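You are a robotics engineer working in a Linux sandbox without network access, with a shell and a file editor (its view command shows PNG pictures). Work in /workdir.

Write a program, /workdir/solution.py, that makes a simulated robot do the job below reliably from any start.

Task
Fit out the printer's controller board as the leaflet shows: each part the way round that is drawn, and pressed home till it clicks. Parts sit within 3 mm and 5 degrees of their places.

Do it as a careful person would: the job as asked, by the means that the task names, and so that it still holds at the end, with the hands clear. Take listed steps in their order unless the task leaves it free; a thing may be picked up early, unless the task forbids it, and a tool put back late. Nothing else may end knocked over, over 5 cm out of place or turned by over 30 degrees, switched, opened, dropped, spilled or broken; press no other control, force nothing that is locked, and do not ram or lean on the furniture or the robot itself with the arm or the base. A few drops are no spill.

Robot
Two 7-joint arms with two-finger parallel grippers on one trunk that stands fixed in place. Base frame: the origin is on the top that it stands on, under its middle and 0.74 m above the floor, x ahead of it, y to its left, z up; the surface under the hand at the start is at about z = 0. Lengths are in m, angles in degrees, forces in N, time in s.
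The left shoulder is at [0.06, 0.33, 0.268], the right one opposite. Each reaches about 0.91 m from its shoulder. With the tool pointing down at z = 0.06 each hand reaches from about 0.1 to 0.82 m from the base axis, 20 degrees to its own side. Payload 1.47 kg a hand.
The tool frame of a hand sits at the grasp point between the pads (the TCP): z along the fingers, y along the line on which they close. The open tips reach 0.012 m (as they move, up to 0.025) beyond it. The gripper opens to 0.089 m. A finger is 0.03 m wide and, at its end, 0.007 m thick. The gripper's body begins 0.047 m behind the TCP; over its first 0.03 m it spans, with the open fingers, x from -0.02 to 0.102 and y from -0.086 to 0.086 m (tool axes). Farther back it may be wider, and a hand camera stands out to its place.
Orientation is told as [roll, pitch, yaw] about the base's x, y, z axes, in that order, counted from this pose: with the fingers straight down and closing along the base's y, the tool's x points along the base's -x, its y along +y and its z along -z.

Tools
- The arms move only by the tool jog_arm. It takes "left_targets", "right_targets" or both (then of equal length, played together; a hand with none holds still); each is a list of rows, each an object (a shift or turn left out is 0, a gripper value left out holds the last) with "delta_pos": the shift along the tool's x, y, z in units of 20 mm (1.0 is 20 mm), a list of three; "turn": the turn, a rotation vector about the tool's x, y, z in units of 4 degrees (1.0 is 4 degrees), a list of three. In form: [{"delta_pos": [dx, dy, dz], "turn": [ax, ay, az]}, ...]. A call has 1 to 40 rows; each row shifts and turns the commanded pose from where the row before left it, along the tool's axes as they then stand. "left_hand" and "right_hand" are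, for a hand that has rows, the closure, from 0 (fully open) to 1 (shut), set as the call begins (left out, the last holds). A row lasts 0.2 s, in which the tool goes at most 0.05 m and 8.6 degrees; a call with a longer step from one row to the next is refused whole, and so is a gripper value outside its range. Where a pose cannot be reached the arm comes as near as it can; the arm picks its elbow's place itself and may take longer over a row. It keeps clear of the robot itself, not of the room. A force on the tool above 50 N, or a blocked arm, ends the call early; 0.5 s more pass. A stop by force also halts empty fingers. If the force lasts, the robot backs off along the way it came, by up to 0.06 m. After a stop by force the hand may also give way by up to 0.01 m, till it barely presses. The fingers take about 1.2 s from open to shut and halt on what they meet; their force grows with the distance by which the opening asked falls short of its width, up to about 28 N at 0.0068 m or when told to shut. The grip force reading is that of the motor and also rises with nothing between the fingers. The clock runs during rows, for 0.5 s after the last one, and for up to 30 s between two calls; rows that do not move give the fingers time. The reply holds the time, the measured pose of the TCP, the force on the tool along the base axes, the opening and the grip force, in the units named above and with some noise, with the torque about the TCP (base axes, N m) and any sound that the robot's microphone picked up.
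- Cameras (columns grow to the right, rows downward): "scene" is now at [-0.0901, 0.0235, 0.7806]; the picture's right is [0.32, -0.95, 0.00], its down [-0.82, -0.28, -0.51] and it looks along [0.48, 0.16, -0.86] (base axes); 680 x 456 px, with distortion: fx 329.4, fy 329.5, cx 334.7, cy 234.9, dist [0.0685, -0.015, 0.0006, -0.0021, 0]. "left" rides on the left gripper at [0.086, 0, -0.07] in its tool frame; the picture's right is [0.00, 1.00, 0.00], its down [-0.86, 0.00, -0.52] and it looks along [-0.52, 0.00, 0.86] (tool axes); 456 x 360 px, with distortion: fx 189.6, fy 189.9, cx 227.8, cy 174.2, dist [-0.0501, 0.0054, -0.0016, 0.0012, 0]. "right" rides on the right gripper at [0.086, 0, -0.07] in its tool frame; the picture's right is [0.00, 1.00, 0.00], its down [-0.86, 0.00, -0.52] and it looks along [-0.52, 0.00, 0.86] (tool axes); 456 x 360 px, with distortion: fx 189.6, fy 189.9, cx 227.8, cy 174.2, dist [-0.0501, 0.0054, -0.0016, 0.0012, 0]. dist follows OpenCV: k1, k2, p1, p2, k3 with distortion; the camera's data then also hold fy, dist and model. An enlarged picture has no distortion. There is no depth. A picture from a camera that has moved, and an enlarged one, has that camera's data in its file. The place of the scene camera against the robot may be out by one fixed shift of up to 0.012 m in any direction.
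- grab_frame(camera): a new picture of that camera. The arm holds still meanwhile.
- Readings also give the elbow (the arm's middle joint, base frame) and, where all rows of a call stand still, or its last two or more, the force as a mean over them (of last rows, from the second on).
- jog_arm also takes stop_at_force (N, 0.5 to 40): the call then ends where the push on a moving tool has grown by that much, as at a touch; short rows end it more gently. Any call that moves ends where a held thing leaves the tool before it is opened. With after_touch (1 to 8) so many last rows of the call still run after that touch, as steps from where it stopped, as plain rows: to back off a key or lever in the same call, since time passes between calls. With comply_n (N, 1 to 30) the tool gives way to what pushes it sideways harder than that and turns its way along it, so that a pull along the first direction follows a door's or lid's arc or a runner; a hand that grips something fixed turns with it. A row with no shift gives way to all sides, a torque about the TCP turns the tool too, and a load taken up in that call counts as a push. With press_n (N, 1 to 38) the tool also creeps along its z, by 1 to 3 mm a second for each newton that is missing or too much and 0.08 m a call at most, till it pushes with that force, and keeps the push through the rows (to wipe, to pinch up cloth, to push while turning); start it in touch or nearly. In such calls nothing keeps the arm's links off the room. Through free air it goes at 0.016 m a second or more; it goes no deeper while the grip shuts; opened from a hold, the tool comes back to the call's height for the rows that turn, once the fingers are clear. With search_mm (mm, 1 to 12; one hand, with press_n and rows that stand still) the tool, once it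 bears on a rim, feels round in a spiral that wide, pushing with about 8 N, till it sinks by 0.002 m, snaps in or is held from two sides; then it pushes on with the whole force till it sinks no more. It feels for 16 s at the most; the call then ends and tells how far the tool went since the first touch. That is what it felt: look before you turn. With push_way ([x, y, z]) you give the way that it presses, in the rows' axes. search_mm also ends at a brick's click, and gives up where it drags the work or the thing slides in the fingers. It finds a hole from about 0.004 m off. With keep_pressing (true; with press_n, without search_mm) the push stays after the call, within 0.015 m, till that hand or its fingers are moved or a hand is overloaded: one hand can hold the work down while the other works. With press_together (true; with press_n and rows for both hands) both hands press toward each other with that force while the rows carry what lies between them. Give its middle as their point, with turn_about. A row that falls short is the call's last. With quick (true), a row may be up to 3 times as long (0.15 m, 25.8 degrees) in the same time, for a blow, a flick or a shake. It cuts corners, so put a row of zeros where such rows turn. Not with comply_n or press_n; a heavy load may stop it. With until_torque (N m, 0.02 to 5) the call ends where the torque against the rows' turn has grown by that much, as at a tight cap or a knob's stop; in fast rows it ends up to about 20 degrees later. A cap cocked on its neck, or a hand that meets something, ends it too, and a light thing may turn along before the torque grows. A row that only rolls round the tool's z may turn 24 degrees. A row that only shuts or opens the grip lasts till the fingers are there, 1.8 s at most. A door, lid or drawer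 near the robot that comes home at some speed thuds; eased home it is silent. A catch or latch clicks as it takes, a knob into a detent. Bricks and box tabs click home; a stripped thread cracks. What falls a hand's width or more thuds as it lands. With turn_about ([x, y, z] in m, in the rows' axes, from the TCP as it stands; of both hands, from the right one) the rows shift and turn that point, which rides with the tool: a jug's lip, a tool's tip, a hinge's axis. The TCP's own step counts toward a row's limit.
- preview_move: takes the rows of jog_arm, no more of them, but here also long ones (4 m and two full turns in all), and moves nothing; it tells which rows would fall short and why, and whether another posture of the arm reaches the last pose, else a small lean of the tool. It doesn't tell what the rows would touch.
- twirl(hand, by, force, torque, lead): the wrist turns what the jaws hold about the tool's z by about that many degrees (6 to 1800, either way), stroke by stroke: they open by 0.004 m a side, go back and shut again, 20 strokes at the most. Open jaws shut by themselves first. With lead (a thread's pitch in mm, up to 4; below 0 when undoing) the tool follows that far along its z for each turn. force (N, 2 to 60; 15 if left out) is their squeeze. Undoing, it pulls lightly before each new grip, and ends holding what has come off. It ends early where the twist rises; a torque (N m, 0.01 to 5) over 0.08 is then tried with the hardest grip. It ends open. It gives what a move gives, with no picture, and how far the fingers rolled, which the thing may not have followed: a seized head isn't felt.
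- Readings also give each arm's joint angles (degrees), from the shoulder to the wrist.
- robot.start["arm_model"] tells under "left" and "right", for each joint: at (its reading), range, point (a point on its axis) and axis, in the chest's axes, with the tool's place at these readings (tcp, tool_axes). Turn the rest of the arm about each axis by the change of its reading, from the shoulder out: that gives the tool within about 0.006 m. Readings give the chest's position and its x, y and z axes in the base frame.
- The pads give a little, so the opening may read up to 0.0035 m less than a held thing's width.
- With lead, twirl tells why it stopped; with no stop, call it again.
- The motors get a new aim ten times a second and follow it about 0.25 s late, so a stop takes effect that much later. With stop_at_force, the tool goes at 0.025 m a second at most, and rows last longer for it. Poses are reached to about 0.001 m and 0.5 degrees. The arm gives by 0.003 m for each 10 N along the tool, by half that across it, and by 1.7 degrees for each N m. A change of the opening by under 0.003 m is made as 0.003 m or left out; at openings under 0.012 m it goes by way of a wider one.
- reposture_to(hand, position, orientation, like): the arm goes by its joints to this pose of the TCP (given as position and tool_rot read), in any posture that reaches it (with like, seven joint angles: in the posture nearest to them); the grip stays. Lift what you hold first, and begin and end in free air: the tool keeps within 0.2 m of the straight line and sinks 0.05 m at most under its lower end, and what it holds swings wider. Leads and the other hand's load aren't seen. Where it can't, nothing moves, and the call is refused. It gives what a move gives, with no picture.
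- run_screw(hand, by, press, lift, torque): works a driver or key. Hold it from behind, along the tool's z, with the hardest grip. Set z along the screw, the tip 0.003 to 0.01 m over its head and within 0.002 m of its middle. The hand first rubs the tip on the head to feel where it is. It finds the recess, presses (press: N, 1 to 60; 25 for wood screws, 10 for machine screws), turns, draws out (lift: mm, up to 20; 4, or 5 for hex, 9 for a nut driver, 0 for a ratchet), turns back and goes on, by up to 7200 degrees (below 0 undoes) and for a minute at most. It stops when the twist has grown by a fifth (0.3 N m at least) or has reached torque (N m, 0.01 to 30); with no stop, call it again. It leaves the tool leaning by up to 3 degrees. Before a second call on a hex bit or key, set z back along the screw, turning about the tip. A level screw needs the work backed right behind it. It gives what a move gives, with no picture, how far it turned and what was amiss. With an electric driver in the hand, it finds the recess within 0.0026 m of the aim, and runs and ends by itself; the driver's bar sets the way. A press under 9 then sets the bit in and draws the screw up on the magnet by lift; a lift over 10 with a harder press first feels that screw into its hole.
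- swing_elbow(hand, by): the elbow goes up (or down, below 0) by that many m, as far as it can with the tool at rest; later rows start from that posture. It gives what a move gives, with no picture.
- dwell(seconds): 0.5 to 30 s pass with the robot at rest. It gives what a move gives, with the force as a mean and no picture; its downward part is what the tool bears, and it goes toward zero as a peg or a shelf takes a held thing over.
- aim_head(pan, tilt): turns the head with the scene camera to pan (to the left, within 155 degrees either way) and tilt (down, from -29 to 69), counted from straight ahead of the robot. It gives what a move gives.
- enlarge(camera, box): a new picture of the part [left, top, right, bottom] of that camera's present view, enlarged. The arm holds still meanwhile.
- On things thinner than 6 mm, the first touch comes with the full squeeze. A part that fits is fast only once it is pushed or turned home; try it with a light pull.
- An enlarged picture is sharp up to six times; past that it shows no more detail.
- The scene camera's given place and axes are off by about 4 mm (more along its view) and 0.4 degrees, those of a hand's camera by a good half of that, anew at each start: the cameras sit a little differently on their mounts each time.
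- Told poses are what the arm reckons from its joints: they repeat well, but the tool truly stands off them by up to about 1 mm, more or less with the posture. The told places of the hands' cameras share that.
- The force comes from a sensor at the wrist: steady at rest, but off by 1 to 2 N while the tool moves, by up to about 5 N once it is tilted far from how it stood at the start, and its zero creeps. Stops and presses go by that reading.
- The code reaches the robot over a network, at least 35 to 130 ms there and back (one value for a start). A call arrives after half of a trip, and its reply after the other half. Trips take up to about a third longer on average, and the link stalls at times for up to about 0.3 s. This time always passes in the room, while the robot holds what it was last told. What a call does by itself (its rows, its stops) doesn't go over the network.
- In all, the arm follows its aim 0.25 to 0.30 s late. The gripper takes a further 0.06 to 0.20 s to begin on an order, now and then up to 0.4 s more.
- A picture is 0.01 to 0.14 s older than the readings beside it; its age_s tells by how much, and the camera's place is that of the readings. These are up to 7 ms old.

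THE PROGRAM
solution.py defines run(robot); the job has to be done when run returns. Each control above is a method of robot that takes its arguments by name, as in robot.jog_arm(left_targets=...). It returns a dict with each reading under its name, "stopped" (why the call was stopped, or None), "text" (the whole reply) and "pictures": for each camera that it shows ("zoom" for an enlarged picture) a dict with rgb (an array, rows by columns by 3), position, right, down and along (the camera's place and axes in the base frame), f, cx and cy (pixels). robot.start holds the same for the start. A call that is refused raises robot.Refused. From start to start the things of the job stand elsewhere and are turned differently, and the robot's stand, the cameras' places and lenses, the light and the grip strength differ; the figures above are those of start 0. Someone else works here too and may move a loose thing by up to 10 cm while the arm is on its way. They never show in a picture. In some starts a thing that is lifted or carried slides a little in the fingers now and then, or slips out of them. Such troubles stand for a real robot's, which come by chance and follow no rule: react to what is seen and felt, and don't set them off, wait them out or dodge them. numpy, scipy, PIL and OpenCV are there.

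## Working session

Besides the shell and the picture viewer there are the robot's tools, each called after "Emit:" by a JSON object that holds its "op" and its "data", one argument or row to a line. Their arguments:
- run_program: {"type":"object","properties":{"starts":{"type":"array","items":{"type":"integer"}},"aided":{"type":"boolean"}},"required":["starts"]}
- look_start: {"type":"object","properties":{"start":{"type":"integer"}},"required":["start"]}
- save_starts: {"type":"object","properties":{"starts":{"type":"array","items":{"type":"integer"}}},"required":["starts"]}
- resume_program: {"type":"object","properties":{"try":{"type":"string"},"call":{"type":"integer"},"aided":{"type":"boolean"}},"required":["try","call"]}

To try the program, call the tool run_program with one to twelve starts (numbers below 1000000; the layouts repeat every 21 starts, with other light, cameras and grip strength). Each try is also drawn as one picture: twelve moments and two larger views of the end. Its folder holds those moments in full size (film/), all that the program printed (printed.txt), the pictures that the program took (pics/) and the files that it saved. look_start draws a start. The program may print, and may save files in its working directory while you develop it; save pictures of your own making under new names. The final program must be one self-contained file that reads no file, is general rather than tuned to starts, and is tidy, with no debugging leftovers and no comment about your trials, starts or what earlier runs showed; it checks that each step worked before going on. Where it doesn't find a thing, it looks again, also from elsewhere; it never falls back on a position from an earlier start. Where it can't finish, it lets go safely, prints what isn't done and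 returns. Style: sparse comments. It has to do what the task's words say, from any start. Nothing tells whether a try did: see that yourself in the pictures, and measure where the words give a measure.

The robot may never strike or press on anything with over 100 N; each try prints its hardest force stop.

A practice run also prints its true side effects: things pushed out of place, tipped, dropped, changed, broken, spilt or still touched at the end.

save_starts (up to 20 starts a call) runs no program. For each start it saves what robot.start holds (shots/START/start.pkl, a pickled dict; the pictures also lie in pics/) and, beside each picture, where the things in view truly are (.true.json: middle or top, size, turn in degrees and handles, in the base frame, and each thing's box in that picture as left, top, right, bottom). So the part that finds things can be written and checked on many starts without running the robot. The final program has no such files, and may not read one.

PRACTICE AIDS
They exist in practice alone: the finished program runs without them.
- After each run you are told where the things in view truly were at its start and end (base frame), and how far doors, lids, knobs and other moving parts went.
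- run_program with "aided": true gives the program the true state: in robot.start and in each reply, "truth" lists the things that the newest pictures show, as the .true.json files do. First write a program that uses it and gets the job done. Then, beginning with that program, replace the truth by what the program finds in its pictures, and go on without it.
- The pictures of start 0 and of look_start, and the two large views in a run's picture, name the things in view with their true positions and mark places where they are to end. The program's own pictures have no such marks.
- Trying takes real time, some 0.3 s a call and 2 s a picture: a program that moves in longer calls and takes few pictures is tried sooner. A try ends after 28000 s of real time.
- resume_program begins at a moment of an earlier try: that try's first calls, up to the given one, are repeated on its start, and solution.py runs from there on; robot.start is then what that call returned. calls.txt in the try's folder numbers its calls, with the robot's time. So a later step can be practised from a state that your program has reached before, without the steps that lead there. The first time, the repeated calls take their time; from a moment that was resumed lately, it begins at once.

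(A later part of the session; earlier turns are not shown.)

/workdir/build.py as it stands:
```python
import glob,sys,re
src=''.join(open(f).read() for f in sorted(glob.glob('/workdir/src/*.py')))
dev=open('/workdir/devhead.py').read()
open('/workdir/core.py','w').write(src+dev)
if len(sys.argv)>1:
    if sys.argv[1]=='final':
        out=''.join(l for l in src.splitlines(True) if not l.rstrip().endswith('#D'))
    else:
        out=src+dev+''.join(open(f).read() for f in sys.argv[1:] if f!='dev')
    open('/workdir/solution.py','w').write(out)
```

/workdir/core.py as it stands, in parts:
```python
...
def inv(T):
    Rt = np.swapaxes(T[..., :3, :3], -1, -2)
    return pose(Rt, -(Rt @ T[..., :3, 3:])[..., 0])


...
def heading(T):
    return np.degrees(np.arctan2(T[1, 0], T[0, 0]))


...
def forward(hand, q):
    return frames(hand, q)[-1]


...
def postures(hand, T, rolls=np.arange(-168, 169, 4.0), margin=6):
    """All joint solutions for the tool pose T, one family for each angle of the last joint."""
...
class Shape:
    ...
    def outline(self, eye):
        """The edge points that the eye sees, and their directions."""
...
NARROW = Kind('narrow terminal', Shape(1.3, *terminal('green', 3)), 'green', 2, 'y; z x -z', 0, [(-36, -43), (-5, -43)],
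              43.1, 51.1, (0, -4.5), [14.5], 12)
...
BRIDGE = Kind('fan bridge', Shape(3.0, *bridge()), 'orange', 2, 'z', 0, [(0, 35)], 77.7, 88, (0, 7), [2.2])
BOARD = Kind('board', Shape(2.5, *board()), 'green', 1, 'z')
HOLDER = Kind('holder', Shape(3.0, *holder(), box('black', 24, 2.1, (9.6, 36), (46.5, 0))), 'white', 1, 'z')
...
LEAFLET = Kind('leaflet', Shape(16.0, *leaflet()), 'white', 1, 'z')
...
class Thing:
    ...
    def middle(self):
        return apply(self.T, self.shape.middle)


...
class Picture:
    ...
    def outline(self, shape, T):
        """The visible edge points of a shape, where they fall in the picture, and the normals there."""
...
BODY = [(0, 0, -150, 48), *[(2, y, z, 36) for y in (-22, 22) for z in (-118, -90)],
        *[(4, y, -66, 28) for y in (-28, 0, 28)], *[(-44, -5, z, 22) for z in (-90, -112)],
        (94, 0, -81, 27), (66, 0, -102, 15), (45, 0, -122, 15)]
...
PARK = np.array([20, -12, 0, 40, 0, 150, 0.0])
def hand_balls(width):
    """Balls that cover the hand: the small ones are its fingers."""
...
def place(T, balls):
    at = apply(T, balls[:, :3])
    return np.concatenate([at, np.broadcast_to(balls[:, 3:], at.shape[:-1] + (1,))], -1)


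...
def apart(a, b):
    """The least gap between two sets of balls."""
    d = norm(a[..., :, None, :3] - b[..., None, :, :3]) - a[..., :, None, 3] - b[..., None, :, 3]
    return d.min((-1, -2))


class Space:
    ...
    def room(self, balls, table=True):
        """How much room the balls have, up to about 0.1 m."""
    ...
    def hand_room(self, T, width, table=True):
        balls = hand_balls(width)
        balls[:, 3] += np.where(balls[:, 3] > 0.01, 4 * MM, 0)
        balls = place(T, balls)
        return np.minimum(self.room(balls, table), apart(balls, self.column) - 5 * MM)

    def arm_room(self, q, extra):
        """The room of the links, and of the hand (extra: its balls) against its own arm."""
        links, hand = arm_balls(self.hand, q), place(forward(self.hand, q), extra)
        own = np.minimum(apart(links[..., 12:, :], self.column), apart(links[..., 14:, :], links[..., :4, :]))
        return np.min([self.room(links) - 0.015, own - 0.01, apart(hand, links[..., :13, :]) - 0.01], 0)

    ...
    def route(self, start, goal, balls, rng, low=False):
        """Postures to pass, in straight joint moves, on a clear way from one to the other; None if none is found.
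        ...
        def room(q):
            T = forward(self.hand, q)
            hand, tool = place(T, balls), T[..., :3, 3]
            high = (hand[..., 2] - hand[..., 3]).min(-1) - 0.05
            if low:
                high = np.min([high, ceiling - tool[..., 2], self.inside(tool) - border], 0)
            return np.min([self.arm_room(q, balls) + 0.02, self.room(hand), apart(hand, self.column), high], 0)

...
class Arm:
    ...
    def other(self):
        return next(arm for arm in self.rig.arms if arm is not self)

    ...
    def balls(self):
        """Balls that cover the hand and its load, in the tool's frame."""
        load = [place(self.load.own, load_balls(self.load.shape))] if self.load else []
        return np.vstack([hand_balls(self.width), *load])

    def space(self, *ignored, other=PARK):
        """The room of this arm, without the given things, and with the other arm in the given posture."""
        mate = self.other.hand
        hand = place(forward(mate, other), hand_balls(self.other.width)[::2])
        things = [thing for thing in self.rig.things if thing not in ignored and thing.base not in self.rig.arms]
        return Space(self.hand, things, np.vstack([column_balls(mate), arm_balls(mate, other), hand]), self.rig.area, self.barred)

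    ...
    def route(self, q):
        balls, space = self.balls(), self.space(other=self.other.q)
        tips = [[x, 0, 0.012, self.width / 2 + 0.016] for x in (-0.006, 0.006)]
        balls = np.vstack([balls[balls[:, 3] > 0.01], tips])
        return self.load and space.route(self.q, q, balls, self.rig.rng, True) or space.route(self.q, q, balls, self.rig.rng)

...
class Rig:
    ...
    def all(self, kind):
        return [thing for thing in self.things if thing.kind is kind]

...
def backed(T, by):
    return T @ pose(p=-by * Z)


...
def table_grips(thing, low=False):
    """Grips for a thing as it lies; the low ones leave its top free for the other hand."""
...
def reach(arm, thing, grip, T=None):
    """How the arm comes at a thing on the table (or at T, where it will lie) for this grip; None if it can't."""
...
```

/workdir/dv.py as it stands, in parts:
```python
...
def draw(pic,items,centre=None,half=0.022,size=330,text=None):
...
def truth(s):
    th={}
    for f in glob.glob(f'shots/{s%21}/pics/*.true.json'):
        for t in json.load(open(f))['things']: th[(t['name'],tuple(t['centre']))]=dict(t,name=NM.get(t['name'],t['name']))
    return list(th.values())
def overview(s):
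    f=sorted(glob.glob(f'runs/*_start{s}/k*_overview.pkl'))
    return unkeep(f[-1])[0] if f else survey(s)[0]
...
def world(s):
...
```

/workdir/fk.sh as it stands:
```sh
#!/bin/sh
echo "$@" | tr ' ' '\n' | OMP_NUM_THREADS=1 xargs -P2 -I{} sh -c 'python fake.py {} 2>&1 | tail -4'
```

```bash
cd /workdir && python build.py && time ./fk.sh 1 2 3 5 6 7 8 9 11 12 13 14 18 19
```

```text
2 driv 46/2 driv 39/1 driv 49/1 driv 70/3 driv 68/3 radi 25/0 card 33/1 narr 48/2 narr 51/2 wide 72/4 rela 48/5 fuse 51/3 fuse 49/3 pill 30/2 pill 29/2 fan  4/4!there is no way to take up a fan bridge T 712 lay 3 trouble 11 follow 0 zmax 0.21 bent 0
1 driv 45/2 driv 42/1 driv 66/2 driv 66/2 driv 66/2 radi 25/1 card 30/1 narr 47/2 narr 45/1 wide 75/4 rela 49/2 fuse 43/2 fuse 63/4 pill 29/9 pill 29/1 fan  4/4!there is no way to take up a fan bridge T 725 lay 5 trouble 11 follow 0 zmax 0.21 bent 0
3 driv 43/1 driv 44/1 driv 49/1 driv 52/1 driv 67/2 radi 25/1 card 36/1 narr 44/2 narr 42/1 wide 73/5 rela 78/4 fuse 50/3 fuse 53/5 pill 35/3 pill 29/2 fan  29/1 T 751 lay 3 trouble 0 follow 0 zmax 0.23 bent 0
5 driv 40/1 driv 48/1 driv 51/1 driv 50/1 driv 50/1 radi 27/1 card 36/1 narr 45/2 narr 53/4 wide 50/2 rela 56/2 fuse 51/3 fuse 51/3 pill 36/18 pill 60/7!no pillar could be fitted fan  28/0 T 734 lay 1 trouble 0 follow 0 zmax 0.21 bent 0
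6 driv 46/2 driv 48/4 driv 47/4 driv 60/3 driv 69/3 radi 23/1 card 40/1 narr 44/2 narr 74/6 wide 43/1 rela 48/1 fuse 48/2 fuse 52/4 pill 29/2 pill 37/4 fan  32/1 T 742 lay 3 trouble 0 follow 0 zmax 0.24 bent 2
7 driv 41/2 driv 46/2 driv 48/1 driv 50/1 driv 51/2 radi 25/1 card 36/2 narr 45/2 narr 72/4 wide 70/4 rela 50/3 fuse 44/2 fuse 76/5 pill 37/3 pill 34/3 fan  29/1 T 757 lay 3 trouble 0 follow 0 zmax 0.21 bent 0
8 driv 44/2 driv 46/2 driv 49/1 driv 51/2 driv 50/1 radi 25/0 card 36/2 narr 44/2 narr 44/2 wide 44/2 rela 72/4 fuse 46/2 fuse 50/3 pill 30/1 pill 58/6!no pillar could be fitted fan  28/0 T 721 lay 2 trouble 0 follow 0 zmax 0.23 bent 0
11 driv 45/2 driv 72/7 driv 73/3 driv 70/3 driv 74/3 radi 30/1 card 43/1 narr 43/2 narr 73/5 wide 75/4 rela 79/4 fuse 50/2 fuse 50/2 pill 29/2 pill 35/2 fan  30/0 T 878 lay 7 trouble 0 follow 0 zmax 0.26 bent 1
9 driv 47/2 driv 51/3 driv 50/2 driv 49/2 driv 50/1 radi 34/1 card 36/1 narr 46/2 narr 9/55!no clear way wide 45/2 rela 39/2 fuse 49/2 fuse 49/2 pill 29/2 pill 46/7 fan  36/2 T 669 lay 0 trouble 11 follow 0 zmax 0.25 bent 2
12 driv 46/2 driv 42/1 driv 76/4 driv 75/4 driv 74/3 radi 31/1 card 34/0 narr 40/1 narr 39/1 wide 71/4 rela 45/2 fuse 46/2 fuse 79/4 pill 29/2 pill 35/2 fan  27/0 T 792 lay 5 trouble 0 follow 0 zmax 0.27 bent 1
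13 driv 43/2 driv 49/1 driv 70/2 driv 71/2 driv 75/3 radi 28/1 card 34/1 narr 45/1 narr 74/2 wide 71/4 rela 50/2 fuse 46/2 fuse 46/1 pill 39/3 pill 35/2 fan  27/0 T 812 lay 5 trouble 0 follow 0 zmax 0.26 bent 2
14 driv 44/1 driv 51/2 driv 50/1 driv 50/1 driv 72/5 radi 25/1 card 31/1 narr 49/2 narr 55/6 wide 41/1 rela 54/2 fuse 49/3 fuse 76/5 pill 63/12!no pillar could be fitted pill 31/2 fan  32/0 T 776 lay 3 trouble 1 follow 6 zmax 0.24 bent 0
18 driv 44/2 driv 41/1 driv 46/1 driv 50/1 driv 77/2 radi 32/0 card 34/0 narr 48/1 narr 9/11!there is no way to take up a narrow terminal wide 73/3 rela 45/1 fuse 47/2 fuse 44/2 pill 39/3 pill 42/2 fan  30/0 T 704 lay 2 trouble 11 follow 0 zmax 0.30 bent 8
19 driv 45/2 driv 69/2 driv 47/1 driv 49/1 driv 50/1 radi 32/2 card 30/0 narr 46/1 narr 40/1 wide 69/3 rela 48/1 fuse 50/4 fuse 67/4 pill 30/2 pill 277/47!no pillar could be fitted fan  28/0 T 979 lay 3 trouble 0 follow 0 zmax 0.25 bent 0
real	5m53.867s
user	10m21.023s
sys	0m13.322s
```

```bash
cd /workdir && cat fake.py && cat dv.py
```

```text
import os,sys
s=int(sys.argv[1]); os.environ['LOG']=f'tmp/fake{s}.log'; open(os.environ['LOG'],'w')
from dv import *
import core,traceback
rig=world(s); rig.unseen=np.zeros((0,3))
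for t in rig.all(CARD): t.rebase(rig.all(HOLDER)[0]); t.vague=True
for a in rig.arms: a.aim=a.T
rig.extent=rig.area
HI=[]
class R:
    class Refused(Exception): pass
    start=rig.robot.start; t=0
    def out(self,**k): return dict(stopped=None,t=self.t,**k)
    def jog_arm(self,**k):
        for a in rig.arms:
            rows=k.get(a.hand+'_targets')
            if not rows: continue
            assert 1<=len(rows)<=40,len(rows)
            T=a.aim; path=[]; w=a.width; stop=None
            for r in rows:
                d=np.array(r.get('delta_pos',[0,0,0]))*.02; v=np.array(r.get('turn',[0,0,0]))*4
                assert norm(d)<=.05 and norm(v)<=8.6,(d,v)
                T=T@pose(Rotation.from_rotvec(v,degrees=True).as_matrix(),d); path.append(T)
                if 'stop_at_force' in k and a.load:
                    P=T@a.load.own; K=a.load.kind; f=(inv(rig.board.T)@P)[:3,3]; off=min(norm((f-S[:3,3])[:2]) for S in K.seats)
                    under=(K.seats[0][2,3]+(K.travel if off>.002 else .0002)-f[2]) if off<.01 else -apply(P,corners(K.shape.lo,K.shape.hi))[:,2].min()
                    if under>0: path[-1]=shifted(T,under*Z); stop='line'; break
            qs=follow(a.hand,a.q,path)
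            if qs is None: note('FOLLOW FAILS'); qs=[a.q]
            setq(a,qs[-1]); c=k.get(a.hand+'_hand')
            if c is not None: w=OPEN*(1-c) if c<1 else core._D.pop('expect',0.0)
            rig.read[a.hand+'_width']=w; self.t+=.6+.2*len(rows)+(.6 if c==1 else 0)
        return dict(stopped=stop,t=self.t)
    def reposture_to(self,hand,position,orientation,like):
        if rig.arms[HANDS.index(hand)].load: HI.append((position[2],np.array(like)))
        a=rig.arms[HANDS.index(hand)]; w=a.width; self.t+=.85+np.abs(a.q-like).max()/45
        setq(a,np.array(like)); rig.read[hand+'_width']=w; return self.out()
    def enlarge(self,camera,box):
        self.t+=.1; return self.out(pictures=dict(zoom=dict(rig.lenses[camera])))
    def aim_head(self,**k): return self.out()
rig.robot=R()
sh=core.shut
def shut(arm,thing,grip): core._D['expect']=grip.width; sh(arm,thing,grip)
def push(arm,*a): arm.rig.clicks+=arm.load.kind is not PILLAR; return 0
def fu(rig,pic,thing,radius): thing.vague=False; return True
def rc(rig,card):
    arm=vantage(rig,card.middle,0.2,heading(card.T)+np.array([90,65,115,-90,-65,-115])); assert arm; card.vague=False
core.shut,core.push,core.follow_up,core.read_card=shut,push,fu,rc
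core.sharpen=lambda *a,**k:1.0; core.check_load=lambda *a:False; core.shake_in=lambda p,t,b:t.T; core.keep=core.show=lambda *a,**k:None; core.bare=lambda p:0
out=[]
for kind in STEPS:
    for seat in kind.seats:
        t0,c0=time.process_time(),rig.robot.t
        try: fill(rig,kind,seat); ok=''
        except Trouble as e: ok='!'+str(e); finish(rig)
        out.append(f'{kind.name[:4]} {rig.robot.t-c0:.0f}/{time.process_time()-t0:.0f}{ok}')
finish(rig)
L=open(os.environ['LOG']).read()
print(s,' '.join(out),'T',int(rig.robot.t),'lay',L.count(' lay '),'trouble',L.count('TROUBLE'),'follow',L.count('FOLLOW'),'zmax %.2f'%max(h[0] for h in HI),'bent',sum(h[1][5]<0 or abs(h[1][4])>130 for h in HI))
from core import *
import pickle,time
core_quiet=1
def mk(p):
    R=Rotation.from_matrix(np.array([p['right'],p['down'],p['along']]).T).as_matrix()
    return Picture(np.ascontiguousarray(p['rgb']),p['f'],(p['cx'],p['cy']),pose(R,p['position']),{},np.zeros((0,4)))
def draw(pic,items,centre=None,half=0.022,size=330,text=None):
    if centre is None: centre=apply(items[0][1],items[0][0].middle)
    c=pic.project(centre); k=size/(2*half/pic.pixel(centre))
    M=np.array([[k,0,size/2-k*c[0]],[0,k,size/2-k*c[1]]])
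    im=cv2.warpAffine(np.ascontiguousarray(pic.rgb[...,::-1]),M,(size,size),flags=cv2.INTER_CUBIC)
    for sh,T in items:
        pts,uv,n,l=pic.outline(sh,T); ok=pic.shows(pts)
        for p in uv[ok]*k+M[:,2]: cv2.circle(im,tuple(np.round(p*16).astype(int)),12,(255,0,255),-1,cv2.LINE_AA,4)
    if text: cv2.putText(im,text,(3,14),0,0.45,(0,255,255),1,cv2.LINE_AA)
    return im
def sheet(ims,name,cols=4):
    ims=list(ims)
    while len(ims)%cols: ims.append(np.zeros_like(ims[0]))
    cv2.imwrite(name,np.vstack([np.hstack(ims[i:i+cols]) for i in range(0,len(ims),cols)]),[1,90])
def survey(s):
    o=pickle.load(open(f'runs/012_start{s}/o.pkl','rb'))
    seen={}
    for r in o:
        for t in r['truth']: seen[(t['name'],tuple(t['centre']))]=t
    pic=stitch([mk(r['pictures']['zoom']) for r in o[1:10]])
    pic.balls=np.vstack([np.array(MAST[:5])*MM]+[b for h in HANDS for b in (column_balls(h),arm_balls(h,np.array([-105,0,0,105,0,75,0.])))])
    return pic,list(seen.values())
KINDS={k.name:k for k in STEPS+[BOARD,HOLDER,LEAFLET]}
NM={'motor driver':'driver','blue fuse':'fuse','yellow relay':'relay','radio module':'radio','memory card':'card','controller board':'board'}
import glob,json,core
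def unkeep(f):
    d=pickle.load(open(f,'rb'))
    bl={i:((getattr(getattr(core,n),'shape',BARE_HOLDER) if isinstance(n,str) else fingers(n)),T) for i,(n,T) in enumerate(d['blockers'])}
    return Picture(cv2.imdecode(d['rgb'],1),d['f'],d['centre'],d['T'],bl,d['balls']),d
def truth(s):
    th={}
    for f in glob.glob(f'shots/{s%21}/pics/*.true.json'):
        for t in json.load(open(f))['things']: th[(t['name'],tuple(t['centre']))]=dict(t,name=NM.get(t['name'],t['name']))
    return list(th.values())
def overview(s):
    f=sorted(glob.glob(f'runs/*_start{s}/k*_overview.pkl'))
    return unkeep(f[-1])[0] if f else survey(s)[0]
class FakeRig(Rig):
    def __init__(self): self.things=[]

class FakeRobot:
    def __init__(self,s): self.start=pickle.load(open(f'shots/{s%21}/start.pkl','rb'))
def world(s):
    rig=Rig(FakeRobot(s)); rig.things=[Thing(KINDS[n],T) for n,T in pickle.load(open(f'tmp/world{s}.pkl','rb'))]
    tr=truth(s); off=[x for x in tr if x['name']=='board'][0]['centre']-rig.all(BOARD)[0].middle
    pic=overview(s); pic.blockers={t:(t.shape,t.T) for t in rig.things}; rig.bare=bare_places(rig,pic)
    for t in rig.things:
        t.T=shifted(t.T,off*(1,1,0)); r=min(t.kind.rests+[CARD_SLOT]*(t.kind is CARD),key=lambda r:norm(r[2,:3]-t.T[2,:3])); t.T[2,3]=r[2,3]
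    for x in tr:
        K=KINDS.get(x['name'])
        if K and missing(rig,K) and not any(norm((t.middle-x['centre'])[:2])<0.025 for t in rig.things): rig.things.append(Thing(K,flat(*x['centre'][:2],x['yaw'])@K.usual[0]))
    for a in rig.arms: setq(a,PARK)
    return rig
def setq(a,q):
    T=forward(a.hand,q); a.rig.read.update({a.hand+'_joint angles':q,a.hand+'_position':T[:3,3],a.hand+'_tool_rot':Rotation.from_matrix(T[:3,:3]@DOWN).as_euler('xyz',degrees=True),a.hand+'_width':0.03})
import os
if 'SHOW' not in os.environ: core.show=core.keep=lambda *a,**k:None
os.environ.setdefault('LOG','tmp/dv.log')
```

```bash
cd /workdir && for s in 5 8 14; do echo "== $s"; grep -v ' rep ' tmp/fake$s.log | awk '/== pillar/{f=1} f' | cut -c1-150 | head -24; done; echo; grep -v ' rep ' tmp/fake9.log | awk '/== narrow terminal 1/{f=1} f' | cut -c1-150 | head -12
```

```text
== 5
607s c427 == pillar 0 real 24
607s c427 way pillar [286.6 -64.4 18.0] left open 26.99 14.99 tilt 0.24
620s c436 shut left pillar 14.99 for 14.99 F [0.0] [0.0 0.0 0.0] [0.0 0.0 -0.0 0.0 0.0 0.0]
    . 630s c443 ! jog_arm line {}
630s c443 rim pillar left 0.00
    . 631s c445 aim [0.0 -0.0 0.1 -0.0 0.0 0.0]
    . 640s c446 ! jog_arm line {}
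    . 640s c446 lower True 2.26 [0.0 0.0 0.0]
640s c446 lowered pillar -46.10 of 46.30 [0.4 -0.5 0.0 0.0 -0.0 -0.0] [0.0 0.0 0.0] 0
641s c447 in pillar -46.10 [-0.4 -0.5 0.2 -0.0 -0.0 0.0]
643s c450 FITTED pillar [] [353.6 315.2 59.5] 93.68
643s c450 == pillar 1 real 42
643s c450 way pillar [69.2 62.9 18.0] right open 27.00 15.00 tilt 15.00
656s c459 shut right pillar 15.00 for 15.00 F [0.1] [0.0 0.0 0.0] [-0.0 -0.0 -0.0 0.0 -0.0 -0.0]
687s c518 lay pillar [430.0 110.0 0.0]
    . 696s c521 ! jog_arm line {}
703s c525 == fan bridge 0 real 50
703s c525 way fan bridge [626.2 315.2 8.9] left open 58.00 46.00 tilt 0.08
712s c532 shut left fan bridge 46.00 for 46.00 F [0.0] [0.0 0.0 0.0] [-0.0 0.0 -0.0 -0.0 0.0 0.0]
    . 722s c539 ! jog_arm line {}
722s c539 rim fan bridge left 0.00
    . 723s c541 aim [0.0 -0.0 0.1 0.0 0.0 0.0]
    . 728s c542 ! jog_arm line {}
    . 728s c542 lower True 2.33 [0.0 0.0 0.0]
== 8
602s c429 == pillar 0 real 26
602s c429 way pillar [324.7 13.4 18.0] left open 26.99 14.99 tilt 0.16
610s c435 shut left pillar 14.99 for 14.99 F [0.0] [0.0 0.0 0.0] [-0.0 -0.0 -0.0 0.0 0.0 -0.0]
    . 620s c442 ! jog_arm line {}
620s c442 rim pillar left 0.00
    . 621s c444 aim [-0.0 -0.0 0.0 0.0 -0.0 0.0]
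    . 629s c445 ! jog_arm line {}
    . 629s c445 lower True 2.24 [0.0 0.0 0.0]
629s c445 lowered pillar -46.10 of 46.30 [-0.3 0.2 -0.0 0.0 -0.0 0.0] [0.0 0.0 0.0] 0
630s c446 in pillar -46.10 [-0.3 -0.2 0.2 0.0 0.0 -0.0]
632s c449 FITTED pillar [] [429.5 245.8 59.8] 78.63
632s c449 == pillar 1 real 28
632s c449 way pillar [87.4 44.8 18.0] right open 27.01 15.01 tilt 15.00
646s c458 shut right pillar 15.01 for 15.01 F [0.1] [0.0 0.0 0.0] [-0.0 0.0 -0.0 -0.0 0.0 0.0]
676s c517 lay pillar [310.0 -160.0 0.0]
    . 683s c521 ! jog_arm line {}
690s c525 == fan bridge 0 real 34
690s c525 way fan bridge [612.2 237.1 8.9] left open 58.00 46.00 tilt 0.33
699s c532 shut left fan bridge 46.00 for 46.00 F [0.0] [0.0 0.0 0.0] [-0.0 -0.0 -0.0 0.0 0.0 -0.0]
    . 709s c539 ! jog_arm line {}
709s c539 rim fan bridge left 0.00
    . 710s c541 aim [-0.1 0.0 0.1 -0.0 -0.0 0.0]
    . 715s c542 ! jog_arm line {}
    . 715s c542 lower True 2.40 [0.0 0.0 0.0]
== 14
647s c450 == pillar 0 real 31
647s c450 way pillar [74.0 45.0 18.0] right open 26.99 14.99 tilt 15.00
656s c456 shut right pillar 14.99 for 14.99 F [0.1] [0.0 0.0 0.0] [-0.0 0.0 -0.0 -0.0 0.0 0.0]
687s c515 lay pillar [325.0 20.0 0.0]
    . 696s c519 ! jog_arm line {}
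697s c520 FOLLOW FAILS
    . 698s c521 resync [-0.0 -0.0 100.0 0.0 0.0 0.0]
698s c521 FOLLOW FAILS
    . 700s c522 resync [-0.0 -0.0 100.0 0.0 0.0 0.0]
700s c522 FOLLOW FAILS
    . 701s c523 resync [-0.0 -0.0 100.0 0.0 0.0 0.0]
701s c523 FOLLOW FAILS
    . 703s c524 resync [-0.0 -0.0 80.0 0.0 0.0 0.0]
703s c524 FOLLOW FAILS
    . 704s c525 resync [-0.0 -0.0 80.0 0.0 0.0 0.0]
704s c525 FOLLOW FAILS
    . 705s c526 resync [-0.0 -0.0 80.0 0.0 0.0 0.0]
705s c526 while withdrawing a pose is out of reach
710s c528 == pillar 0 real 43
710s c528 way pillar [325.0 20.0 18.0] right open 26.99 14.99 tilt 0.00
719s c535 shut right pillar 14.99 for 14.99 F [0.1] [0.0 0.0 0.0] [0.0 0.0 -0.0 0.0 0.0 0.0]
    . 729s c542 ! jog_arm line {}
729s c542 rim pillar right 0.00
    . 730s c544 aim [-0.0 0.0 0.0 0.0 -0.0 0.0]

363s c252 == narrow terminal 1 real 13
363s c252 way narrow terminal [10.8 -231.4 6.8] right open 34.20 22.20 tilt 15.00
367s c254 TROUBLE no clear way
368s c255 way narrow terminal [10.8 -231.4 6.8] right open 28.14 16.14 tilt 15.00
368s c255 TROUBLE no clear way
368s c255 way narrow terminal [10.8 -231.4 6.8] right open 34.20 22.20 tilt 30.00
368s c255 TROUBLE no clear way
368s c255 way narrow terminal [10.8 -231.4 6.8] right open 34.20 22.20 tilt 30.00
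368s c255 TROUBLE no clear way
368s c255 way narrow terminal [10.8 -231.4 6.8] right open 34.20 22.20 tilt 15.00
368s c255 TROUBLE no clear way
368s c255 way narrow terminal [10.8 -231.4 6.8] right open 34.20 22.20 tilt 15.00
```

```bash
cd /workdir && cat > t26.py <<'E'
from dv import *
for s in (1,2,9,18):
    rig=world(s)
    print(s,[(t.kind.name,np.round(t.middle*1000).astype(int).tolist(),int(heading(t.T))) for t in rig.things if t.kind in (BRIDGE,BOARD,NARROW,LEAFLET,HOLDER)])
E
python t26.py
```

```text
1 [('leaflet', [590, -261, 133], 178), ('board', [525, 75, 43], -83), ('fan bridge', [882, -126, 9], 101), ('holder', [349, -30, 5], 179), ('narrow terminal', [200, 0, 7], 149), ('narrow terminal', [327, 49, 7], -78)]
2 [('leaflet', [622, -261, 132], -179), ('board', [565, 89, 43], 93), ('fan bridge', [855, 43, 9], 75), ('holder', [312, -9, 5], 179), ('narrow terminal', [486, -72, 7], 21), ('narrow terminal', [328, -101, 7], 24)]
9 [('leaflet', [546, -148, 132], -84), ('board', [171, -131, 43], 170), ('fan bridge', [378, 156, 9], 87), ('holder', [326, -395, 5], -92), ('narrow terminal', [11, -231, 7], -7), ('narrow terminal', [351, -159, 7], -173)]
18 [('leaflet', [561, 54, 133], -135), ('board', [335, 347, 43], 126), ('fan bridge', [682, 344, 9], 124), ('holder', [264, 18, 5], -135), ('narrow terminal', [262, -146, 7], 35), ('narrow terminal', [59, -44, 7], 118)]
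```

```bash
cd /workdir && cat > t27.py <<'E'
from dv import *
ims=[]
for s in (1,2):
    rig=world(s); pic=overview(s)
    im=np.ascontiguousarray(pic.rgb[...,::-1]).copy()
    for t in rig.things:
        if t.kind.large:
            pts,uv,n,l=pic.outline(t.shape.rough,t.T)
            for p in uv: cv2.circle(im,tuple(np.round(p).astype(int)),2,(255,0,255),-1)
    ims.append(cv2.resize(im,(960,640),interpolation=cv2.INTER_AREA))
    print(s,[(x['name'],x['centre']) for x in truth(s) if 'fan' in x['name'] or 'board' in x['name']])
cv2.imwrite('tmp/a.jpg',np.hstack(ims),[1,88])
E
python t27.py
```

```text
1 [('board', [0.525, 0.075, 0.044])]
2 [('board', [0.565, 0.089, 0.044])]
```

View /workdir/tmp/a.jpg

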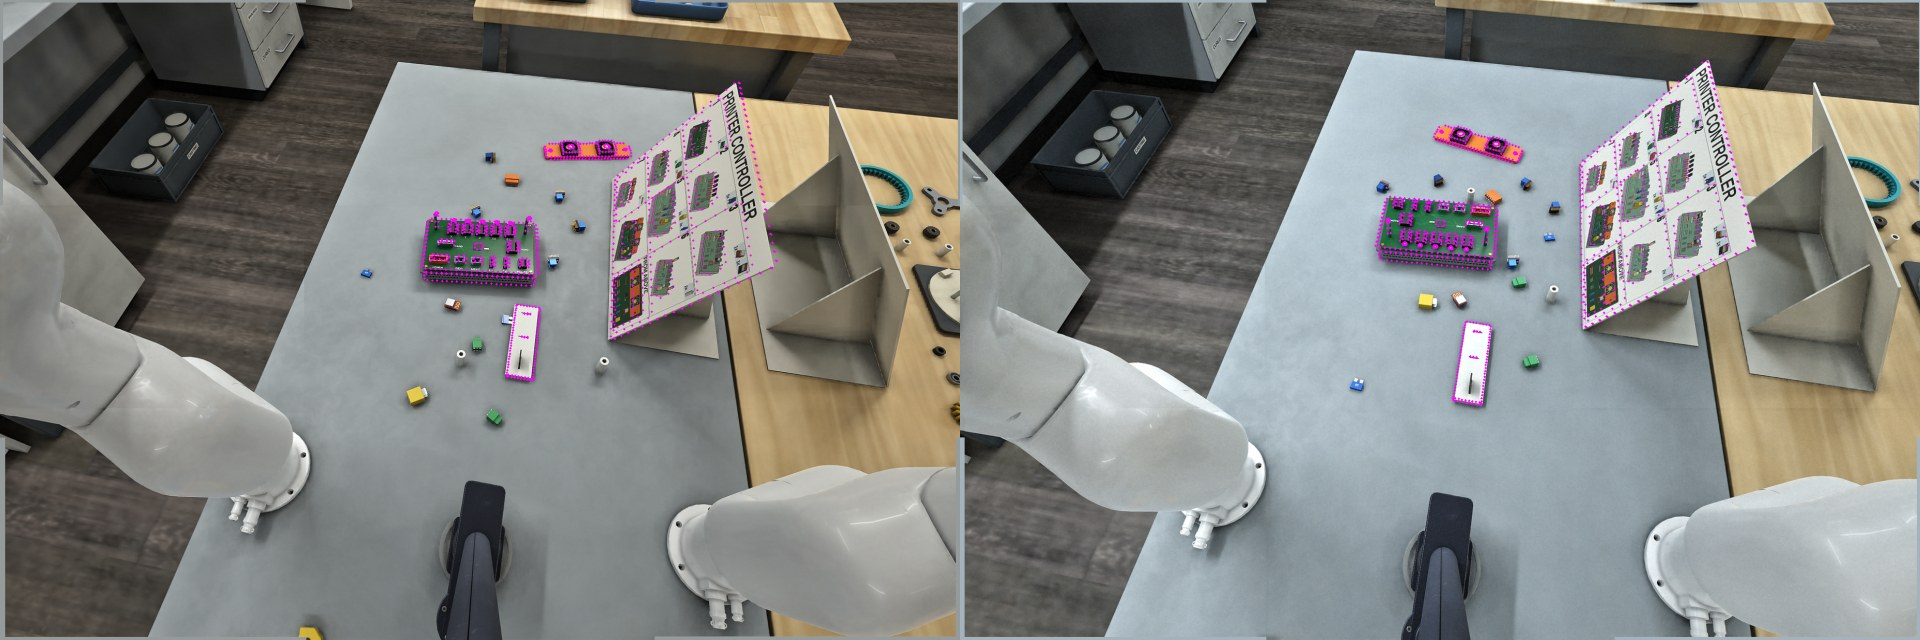

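```bash
cd /workdir && cat ed.py && cat > t28.py <<'E'
from dv import *
np.set_printoptions(precision=1,suppress=True,linewidth=200)
rig=world(9); rig.extent=rig.area
th=[t for t in rig.all(NARROW) if t.middle[0]<0.1][0]
for a in rig.arms:
    for g in table_grips(th):
        w=reach(a,th,g)
        if w:
            t0=time.time(); r=a.route(w.q); sp=a.space(other=a.other.q); b=a.balls(); hand=place(forward(a.hand,w.q),b)
            T=th.T@inv(g.held)
            print(a.hand,'%.1f'%g.cost,T[:3,2].round(2)*100,w.q,'arm %.3f hand %.3f col %.3f'%(sp.arm_room(w.q,b),sp.room(hand),apart(hand,sp.column)),r and len(r),'%.1f'%(time.time()-t0),flush=True)
E
timeout 250 python t28.py | head -30
```

```text
def sub(f,a,b,n=1):
    f='/workdir/src/'+f; s=open(f).read(); assert s.count(a)>=1,(f,a); assert n==0 or s.count(a)==n,(f,a,s.count(a)); open(f,'w').write(s.replace(a,b))
def cut(f,a,b,new):
    f='/workdir/src/'+f; s=open(f).read(); i=s.index(a); j=s.index(b,i+1) if b else len(s); open(f,'w').write(s[:i]+new+s[j:])
right 1.6 [ -4. -26. -97.] [-167.   -54.9  -63.9  156.2  143.4  -68.9  -98. ] arm 0.008 hand 0.033 col 0.046 None 2.4
right 1.6 [ -4. -26. -97.] [-165.7  -58.1  -62.8  157.7  142.4  -70.4  -94.1] arm 0.019 hand 0.038 col 0.041 None 2.5
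right 1.7 [ -4. -26. -97.] [-166.4  -57.5  -61.6  158.6  143.5  -69.6  -94.2] arm 0.025 hand 0.042 col 0.036 None 2.4
right 1.9 [ 26.  -4. -97.] [-130.8  -48.8  -61.3  160.   140.   -72.7 -146.8] arm 0.016 hand 0.069 col 0.037 None 2.3
right 2.0 [ -4. -26. -97.] [-166.2  -55.6  -65.1  155.3  142.4  -69.7  -98. ] arm 0.002 hand 0.029 col 0.051 None 1.9
right 2.3 [ -4. -26. -97.] [-167.1  -56.9  -60.4  159.4  144.6  -68.9  -94.2] arm 0.026 hand 0.047 col 0.032 None 1.6
right 2.3 [ 26.  -4. -97.] [-129.3  -47.9  -62.4  158.9  140.   -72.2 -146.8] arm 0.010 hand 0.063 col 0.041 None 1.5
right 2.9 [ -4. -26. -97.] [-158.5  -71.8  -65.5  156.7  134.4  -80.6  -84. ] arm 0.014 hand 0.024 col 0.056 None 1.7
right 3.1 [ 26.  -4. -97.] [-127.8  -47.1  -63.5  157.8  140.   -71.8 -146.8] arm 0.004 hand 0.057 col 0.045 None 1.5
right 3.3 [ -4. -26. -97.] [-157.5  -73.7  -66.2  156.   133.1  -82.3  -83.3] arm 0.009 hand 0.020 col 0.061 None 1.7
right 3.3 [ 50.  -7. -87.] [ 43.8  83.4 113.4 158.3 -48.5 117.2  36.5] arm 0.001 hand 0.040 col 0.057 None 1.5
```

```bash
cd /workdir && cat > t27.py <<'E'
from dv import *
ims=[]
for s,c in ((18,(0.04,-0.03,0.02)),(9,(0.03,-0.26,0.02))):
    pic=overview(s)
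    ims.append(draw(pic,[],np.array(c),0.16,640))
cv2.imwrite('tmp/a.jpg',np.hstack(ims),[1,88])
E
python t27.py; ls runs/013_start6 runs/013_start6/pics | head -40
```

```text
runs/013_start6:
calls.txt
film
film.png
o.pkl
pics
printed.txt
solution.py

runs/013_start6/pics:
000_left.json
000_left.png
000_right.json
000_right.png
000_scene.json
000_scene.png
009_zoom.json
009_zoom.png
011_zoom.json
011_zoom.png
013_zoom.json
013_zoom.png
016_zoom.json
016_zoom.png
018_zoom.json
018_zoom.png
020_zoom.json
020_zoom.png
023_zoom.json
023_zoom.png
028_zoom.json
028_zoom.png
029_zoom.json
029_zoom.png
030_zoom.json
030_zoom.png
031_zoom.json
031_zoom.png
035_zoom.json
035_zoom.png
```

View /workdir/tmp/a.jpg

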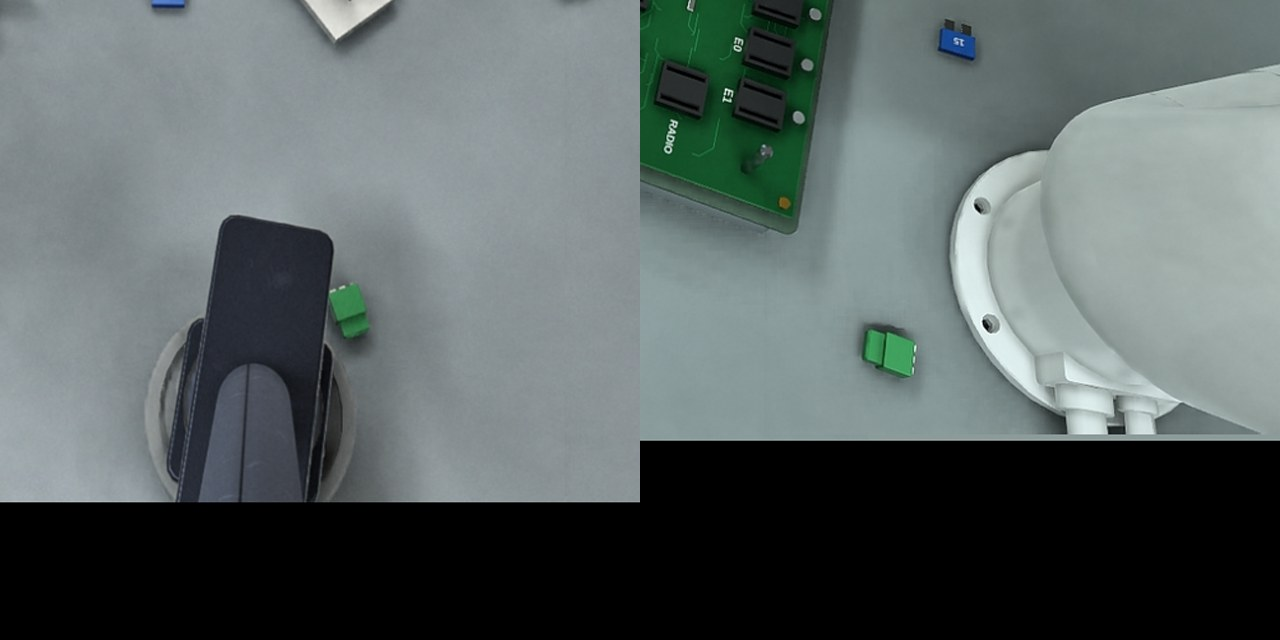

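```bash
cd /workdir && cat > t28.py <<'E'
from dv import *
np.set_printoptions(precision=1,suppress=True,linewidth=200)
for s in (9,18):
  rig=world(s); rig.extent=rig.area
  th=[t for t in rig.all(NARROW) if t.middle[0]<0.1][0]
  for a in rig.arms:
    res=[]
    for g in table_grips(th):
        T=th.T@inv(g.held)
        for m in (20,-70,110):
            sp=a.space(th,other=np.r_[m,PARK[1:]])
            path=np.array([backed(T,b) for b in np.linspace(0,0.105,5)])
            hr=sp.hand_room(path,g.width+0.006,False)
            qs=postures(a.hand,T,margin=9); body=hand_balls(0.03)[:len(BODY)]
            ar=sp.arm_room(qs,body) if len(qs) else [-1]
            i=np.argmax(ar)
            res.append((min(hr.min(),max(ar)),m,hr[0],hr[1:].min(),max(ar),T[:3,2],T[:3,0],qs[i] if len(qs) else None))
    res.sort(key=lambda r:-r[0])
    for r in res[:7]: print(s,a.hand,r[1],'hand %.0f %.0f arm %.0f'%tuple(np.array(r[2:5])*1000),r[5]*100,r[6]*100,r[7])
E
timeout 250 python t28.py
```

```text
9 left -70 hand 23 24 arm 44 [ -3.6 -25.6 -96.6] [ 13.4  95.7 -25.9] [  41.6   43.1   53.8  118.6  -64.4   32.9 -140. ]
9 left 110 hand 23 24 arm 46 [ -3.6 -25.6 -96.6] [ 13.4  95.7 -25.9] [  41.6   43.1   53.8  118.6  -64.4   32.9 -140. ]
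9 left -70 hand 21 25 arm 41 [ -3.6 -25.6 -96.6] [ 13.4  95.7 -25.9] [  47.7   39.4   47.   118.1  -57.3   28.8 -144. ]
9 left 110 hand 21 25 arm 41 [ -3.6 -25.6 -96.6] [ 13.4  95.7 -25.9] [  47.7   39.4   47.   118.1  -57.3   28.8 -144. ]
9 left -70 hand 20 24 arm 36 [ 49.5  -7.  -86.6] [-85.8  12.  -50. ] [  53.3   84.    86.2   97.5 -103.4  109.1  -40. ]
9 left 110 hand 20 24 arm 25 [ 49.5  -7.  -86.6] [-85.8  12.  -50. ] [  53.3   84.    86.2   97.5 -103.4  109.1  -40. ]
9 left 110 hand 18 25 arm 18 [ 25.6  -3.6 -96.6] [-95.7  13.4 -25.9] [-115.6  -44.5 -135.1  101.5  -54.8   59.3  -52. ]
9 right 20 hand 20 24 arm 47 [ -3.6 -25.6 -96.6] [ 13.4  95.7 -25.9] [-154.9  -53.9  -84.6  166.1  123.   -53.4  -84. ]
9 right -70 hand 20 24 arm 47 [ -3.6 -25.6 -96.6] [ 13.4  95.7 -25.9] [-154.9  -53.9  -84.6  166.1  123.   -53.4  -84. ]
9 right 110 hand 20 24 arm 47 [ -3.6 -25.6 -96.6] [ 13.4  95.7 -25.9] [-154.9  -53.9  -84.6  166.1  123.   -53.4  -84. ]
9 right 20 hand 18 19 arm 44 [ -3.6 -25.6 -96.6] [ 13.4  95.7 -25.9] [-154.6  -61.6  -85.4  166.1  118.3  -60.   -80. ]
9 right -70 hand 18 19 arm 44 [ -3.6 -25.6 -96.6] [ 13.4  95.7 -25.9] [-154.6  -61.6  -85.4  166.1  118.3  -60.   -80. ]
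9 right 110 hand 18 19 arm 44 [ -3.6 -25.6 -96.6] [ 13.4  95.7 -25.9] [-154.6  -61.6  -85.4  166.1  118.3  -60.   -80. ]
9 right 20 hand 16 20 arm 46 [ -3.6 -25.6 -96.6] [ 13.4  95.7 -25.9] [-155.3  -47.6  -83.9  166.2  127.5  -48.3  -88. ]
18 left 20 hand -5 13 arm 42 [-12.2  22.9 -96.6] [ 45.3 -85.3 -25.9] [  9.1  81.6  87.7 126.6 -70.2  87.7  72. ]
18 left -70 hand -5 13 arm 51 [-12.2  22.9 -96.6] [ 45.3 -85.3 -25.9] [  9.1  81.6  87.7 126.6 -70.2  87.7  72. ]
18 left 110 hand -5 13 arm 51 [-12.2  22.9 -96.6] [ 45.3 -85.3 -25.9] [  9.1  81.6  87.7 126.6 -70.2  87.7  72. ]
18 left 20 hand -5 11 arm 14 [-23.5  44.1 -86.6] [ 40.7 -76.5 -50. ] [100.3  25.3 -17.7 119.4  19.1  66.6   8. ]
18 left -70 hand -5 11 arm 22 [-23.5  44.1 -86.6] [ 40.7 -76.5 -50. ] [ 88.8  24.2  -5.6 119.7  14.   65.3  12. ]
18 left 110 hand -5 11 arm 58 [-23.5  44.1 -86.6] [ 40.7 -76.5 -50. ] [ 77.2  24.2   6.6 119.9   8.9  64.4  16. ]
18 left 20 hand -8 13 arm 15 [-33.2  62.4 -70.7] [ 33.2 -62.4 -70.7] [ 81.2  35.8  -0.1 105.   13.5  82.8  12. ]
18 right 20 hand -5 13 arm 51 [-12.2  22.9 -96.6] [ 45.3 -85.3 -25.9] [ 112.8    3.7  -48.4  157.1 -126.7  -18.5 -104. ]
18 right -70 hand -5 13 arm 51 [-12.2  22.9 -96.6] [ 45.3 -85.3 -25.9] [ 112.8    3.7  -48.4  157.1 -126.7  -18.5 -104. ]
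18 right 110 hand -5 13 arm 51 [-12.2  22.9 -96.6] [ 45.3 -85.3 -25.9] [ 112.8    3.7  -48.4  157.1 -126.7  -18.5 -104. ]
18 right 20 hand -5 11 arm 56 [-23.5  44.1 -86.6] [ 40.7 -76.5 -50. ] [145.7 -17.8 -60.8 165.  133.    1.8  12. ]
18 right -70 hand -5 11 arm 56 [-23.5  44.1 -86.6] [ 40.7 -76.5 -50. ] [145.7 -17.8 -60.8 165.  133.    1.8  12. ]
18 right 110 hand -5 11 arm 56 [-23.5  44.1 -86.6] [ 40.7 -76.5 -50. ] [145.7 -17.8 -60.8 165.  133.    1.8  12. ]
18 right 20 hand -8 13 arm 11 [-33.2  62.4 -70.7] [ 33.2 -62.4 -70.7] [138.3 -24.1 -72.  171.4 130.   17.1  -4. ]
```

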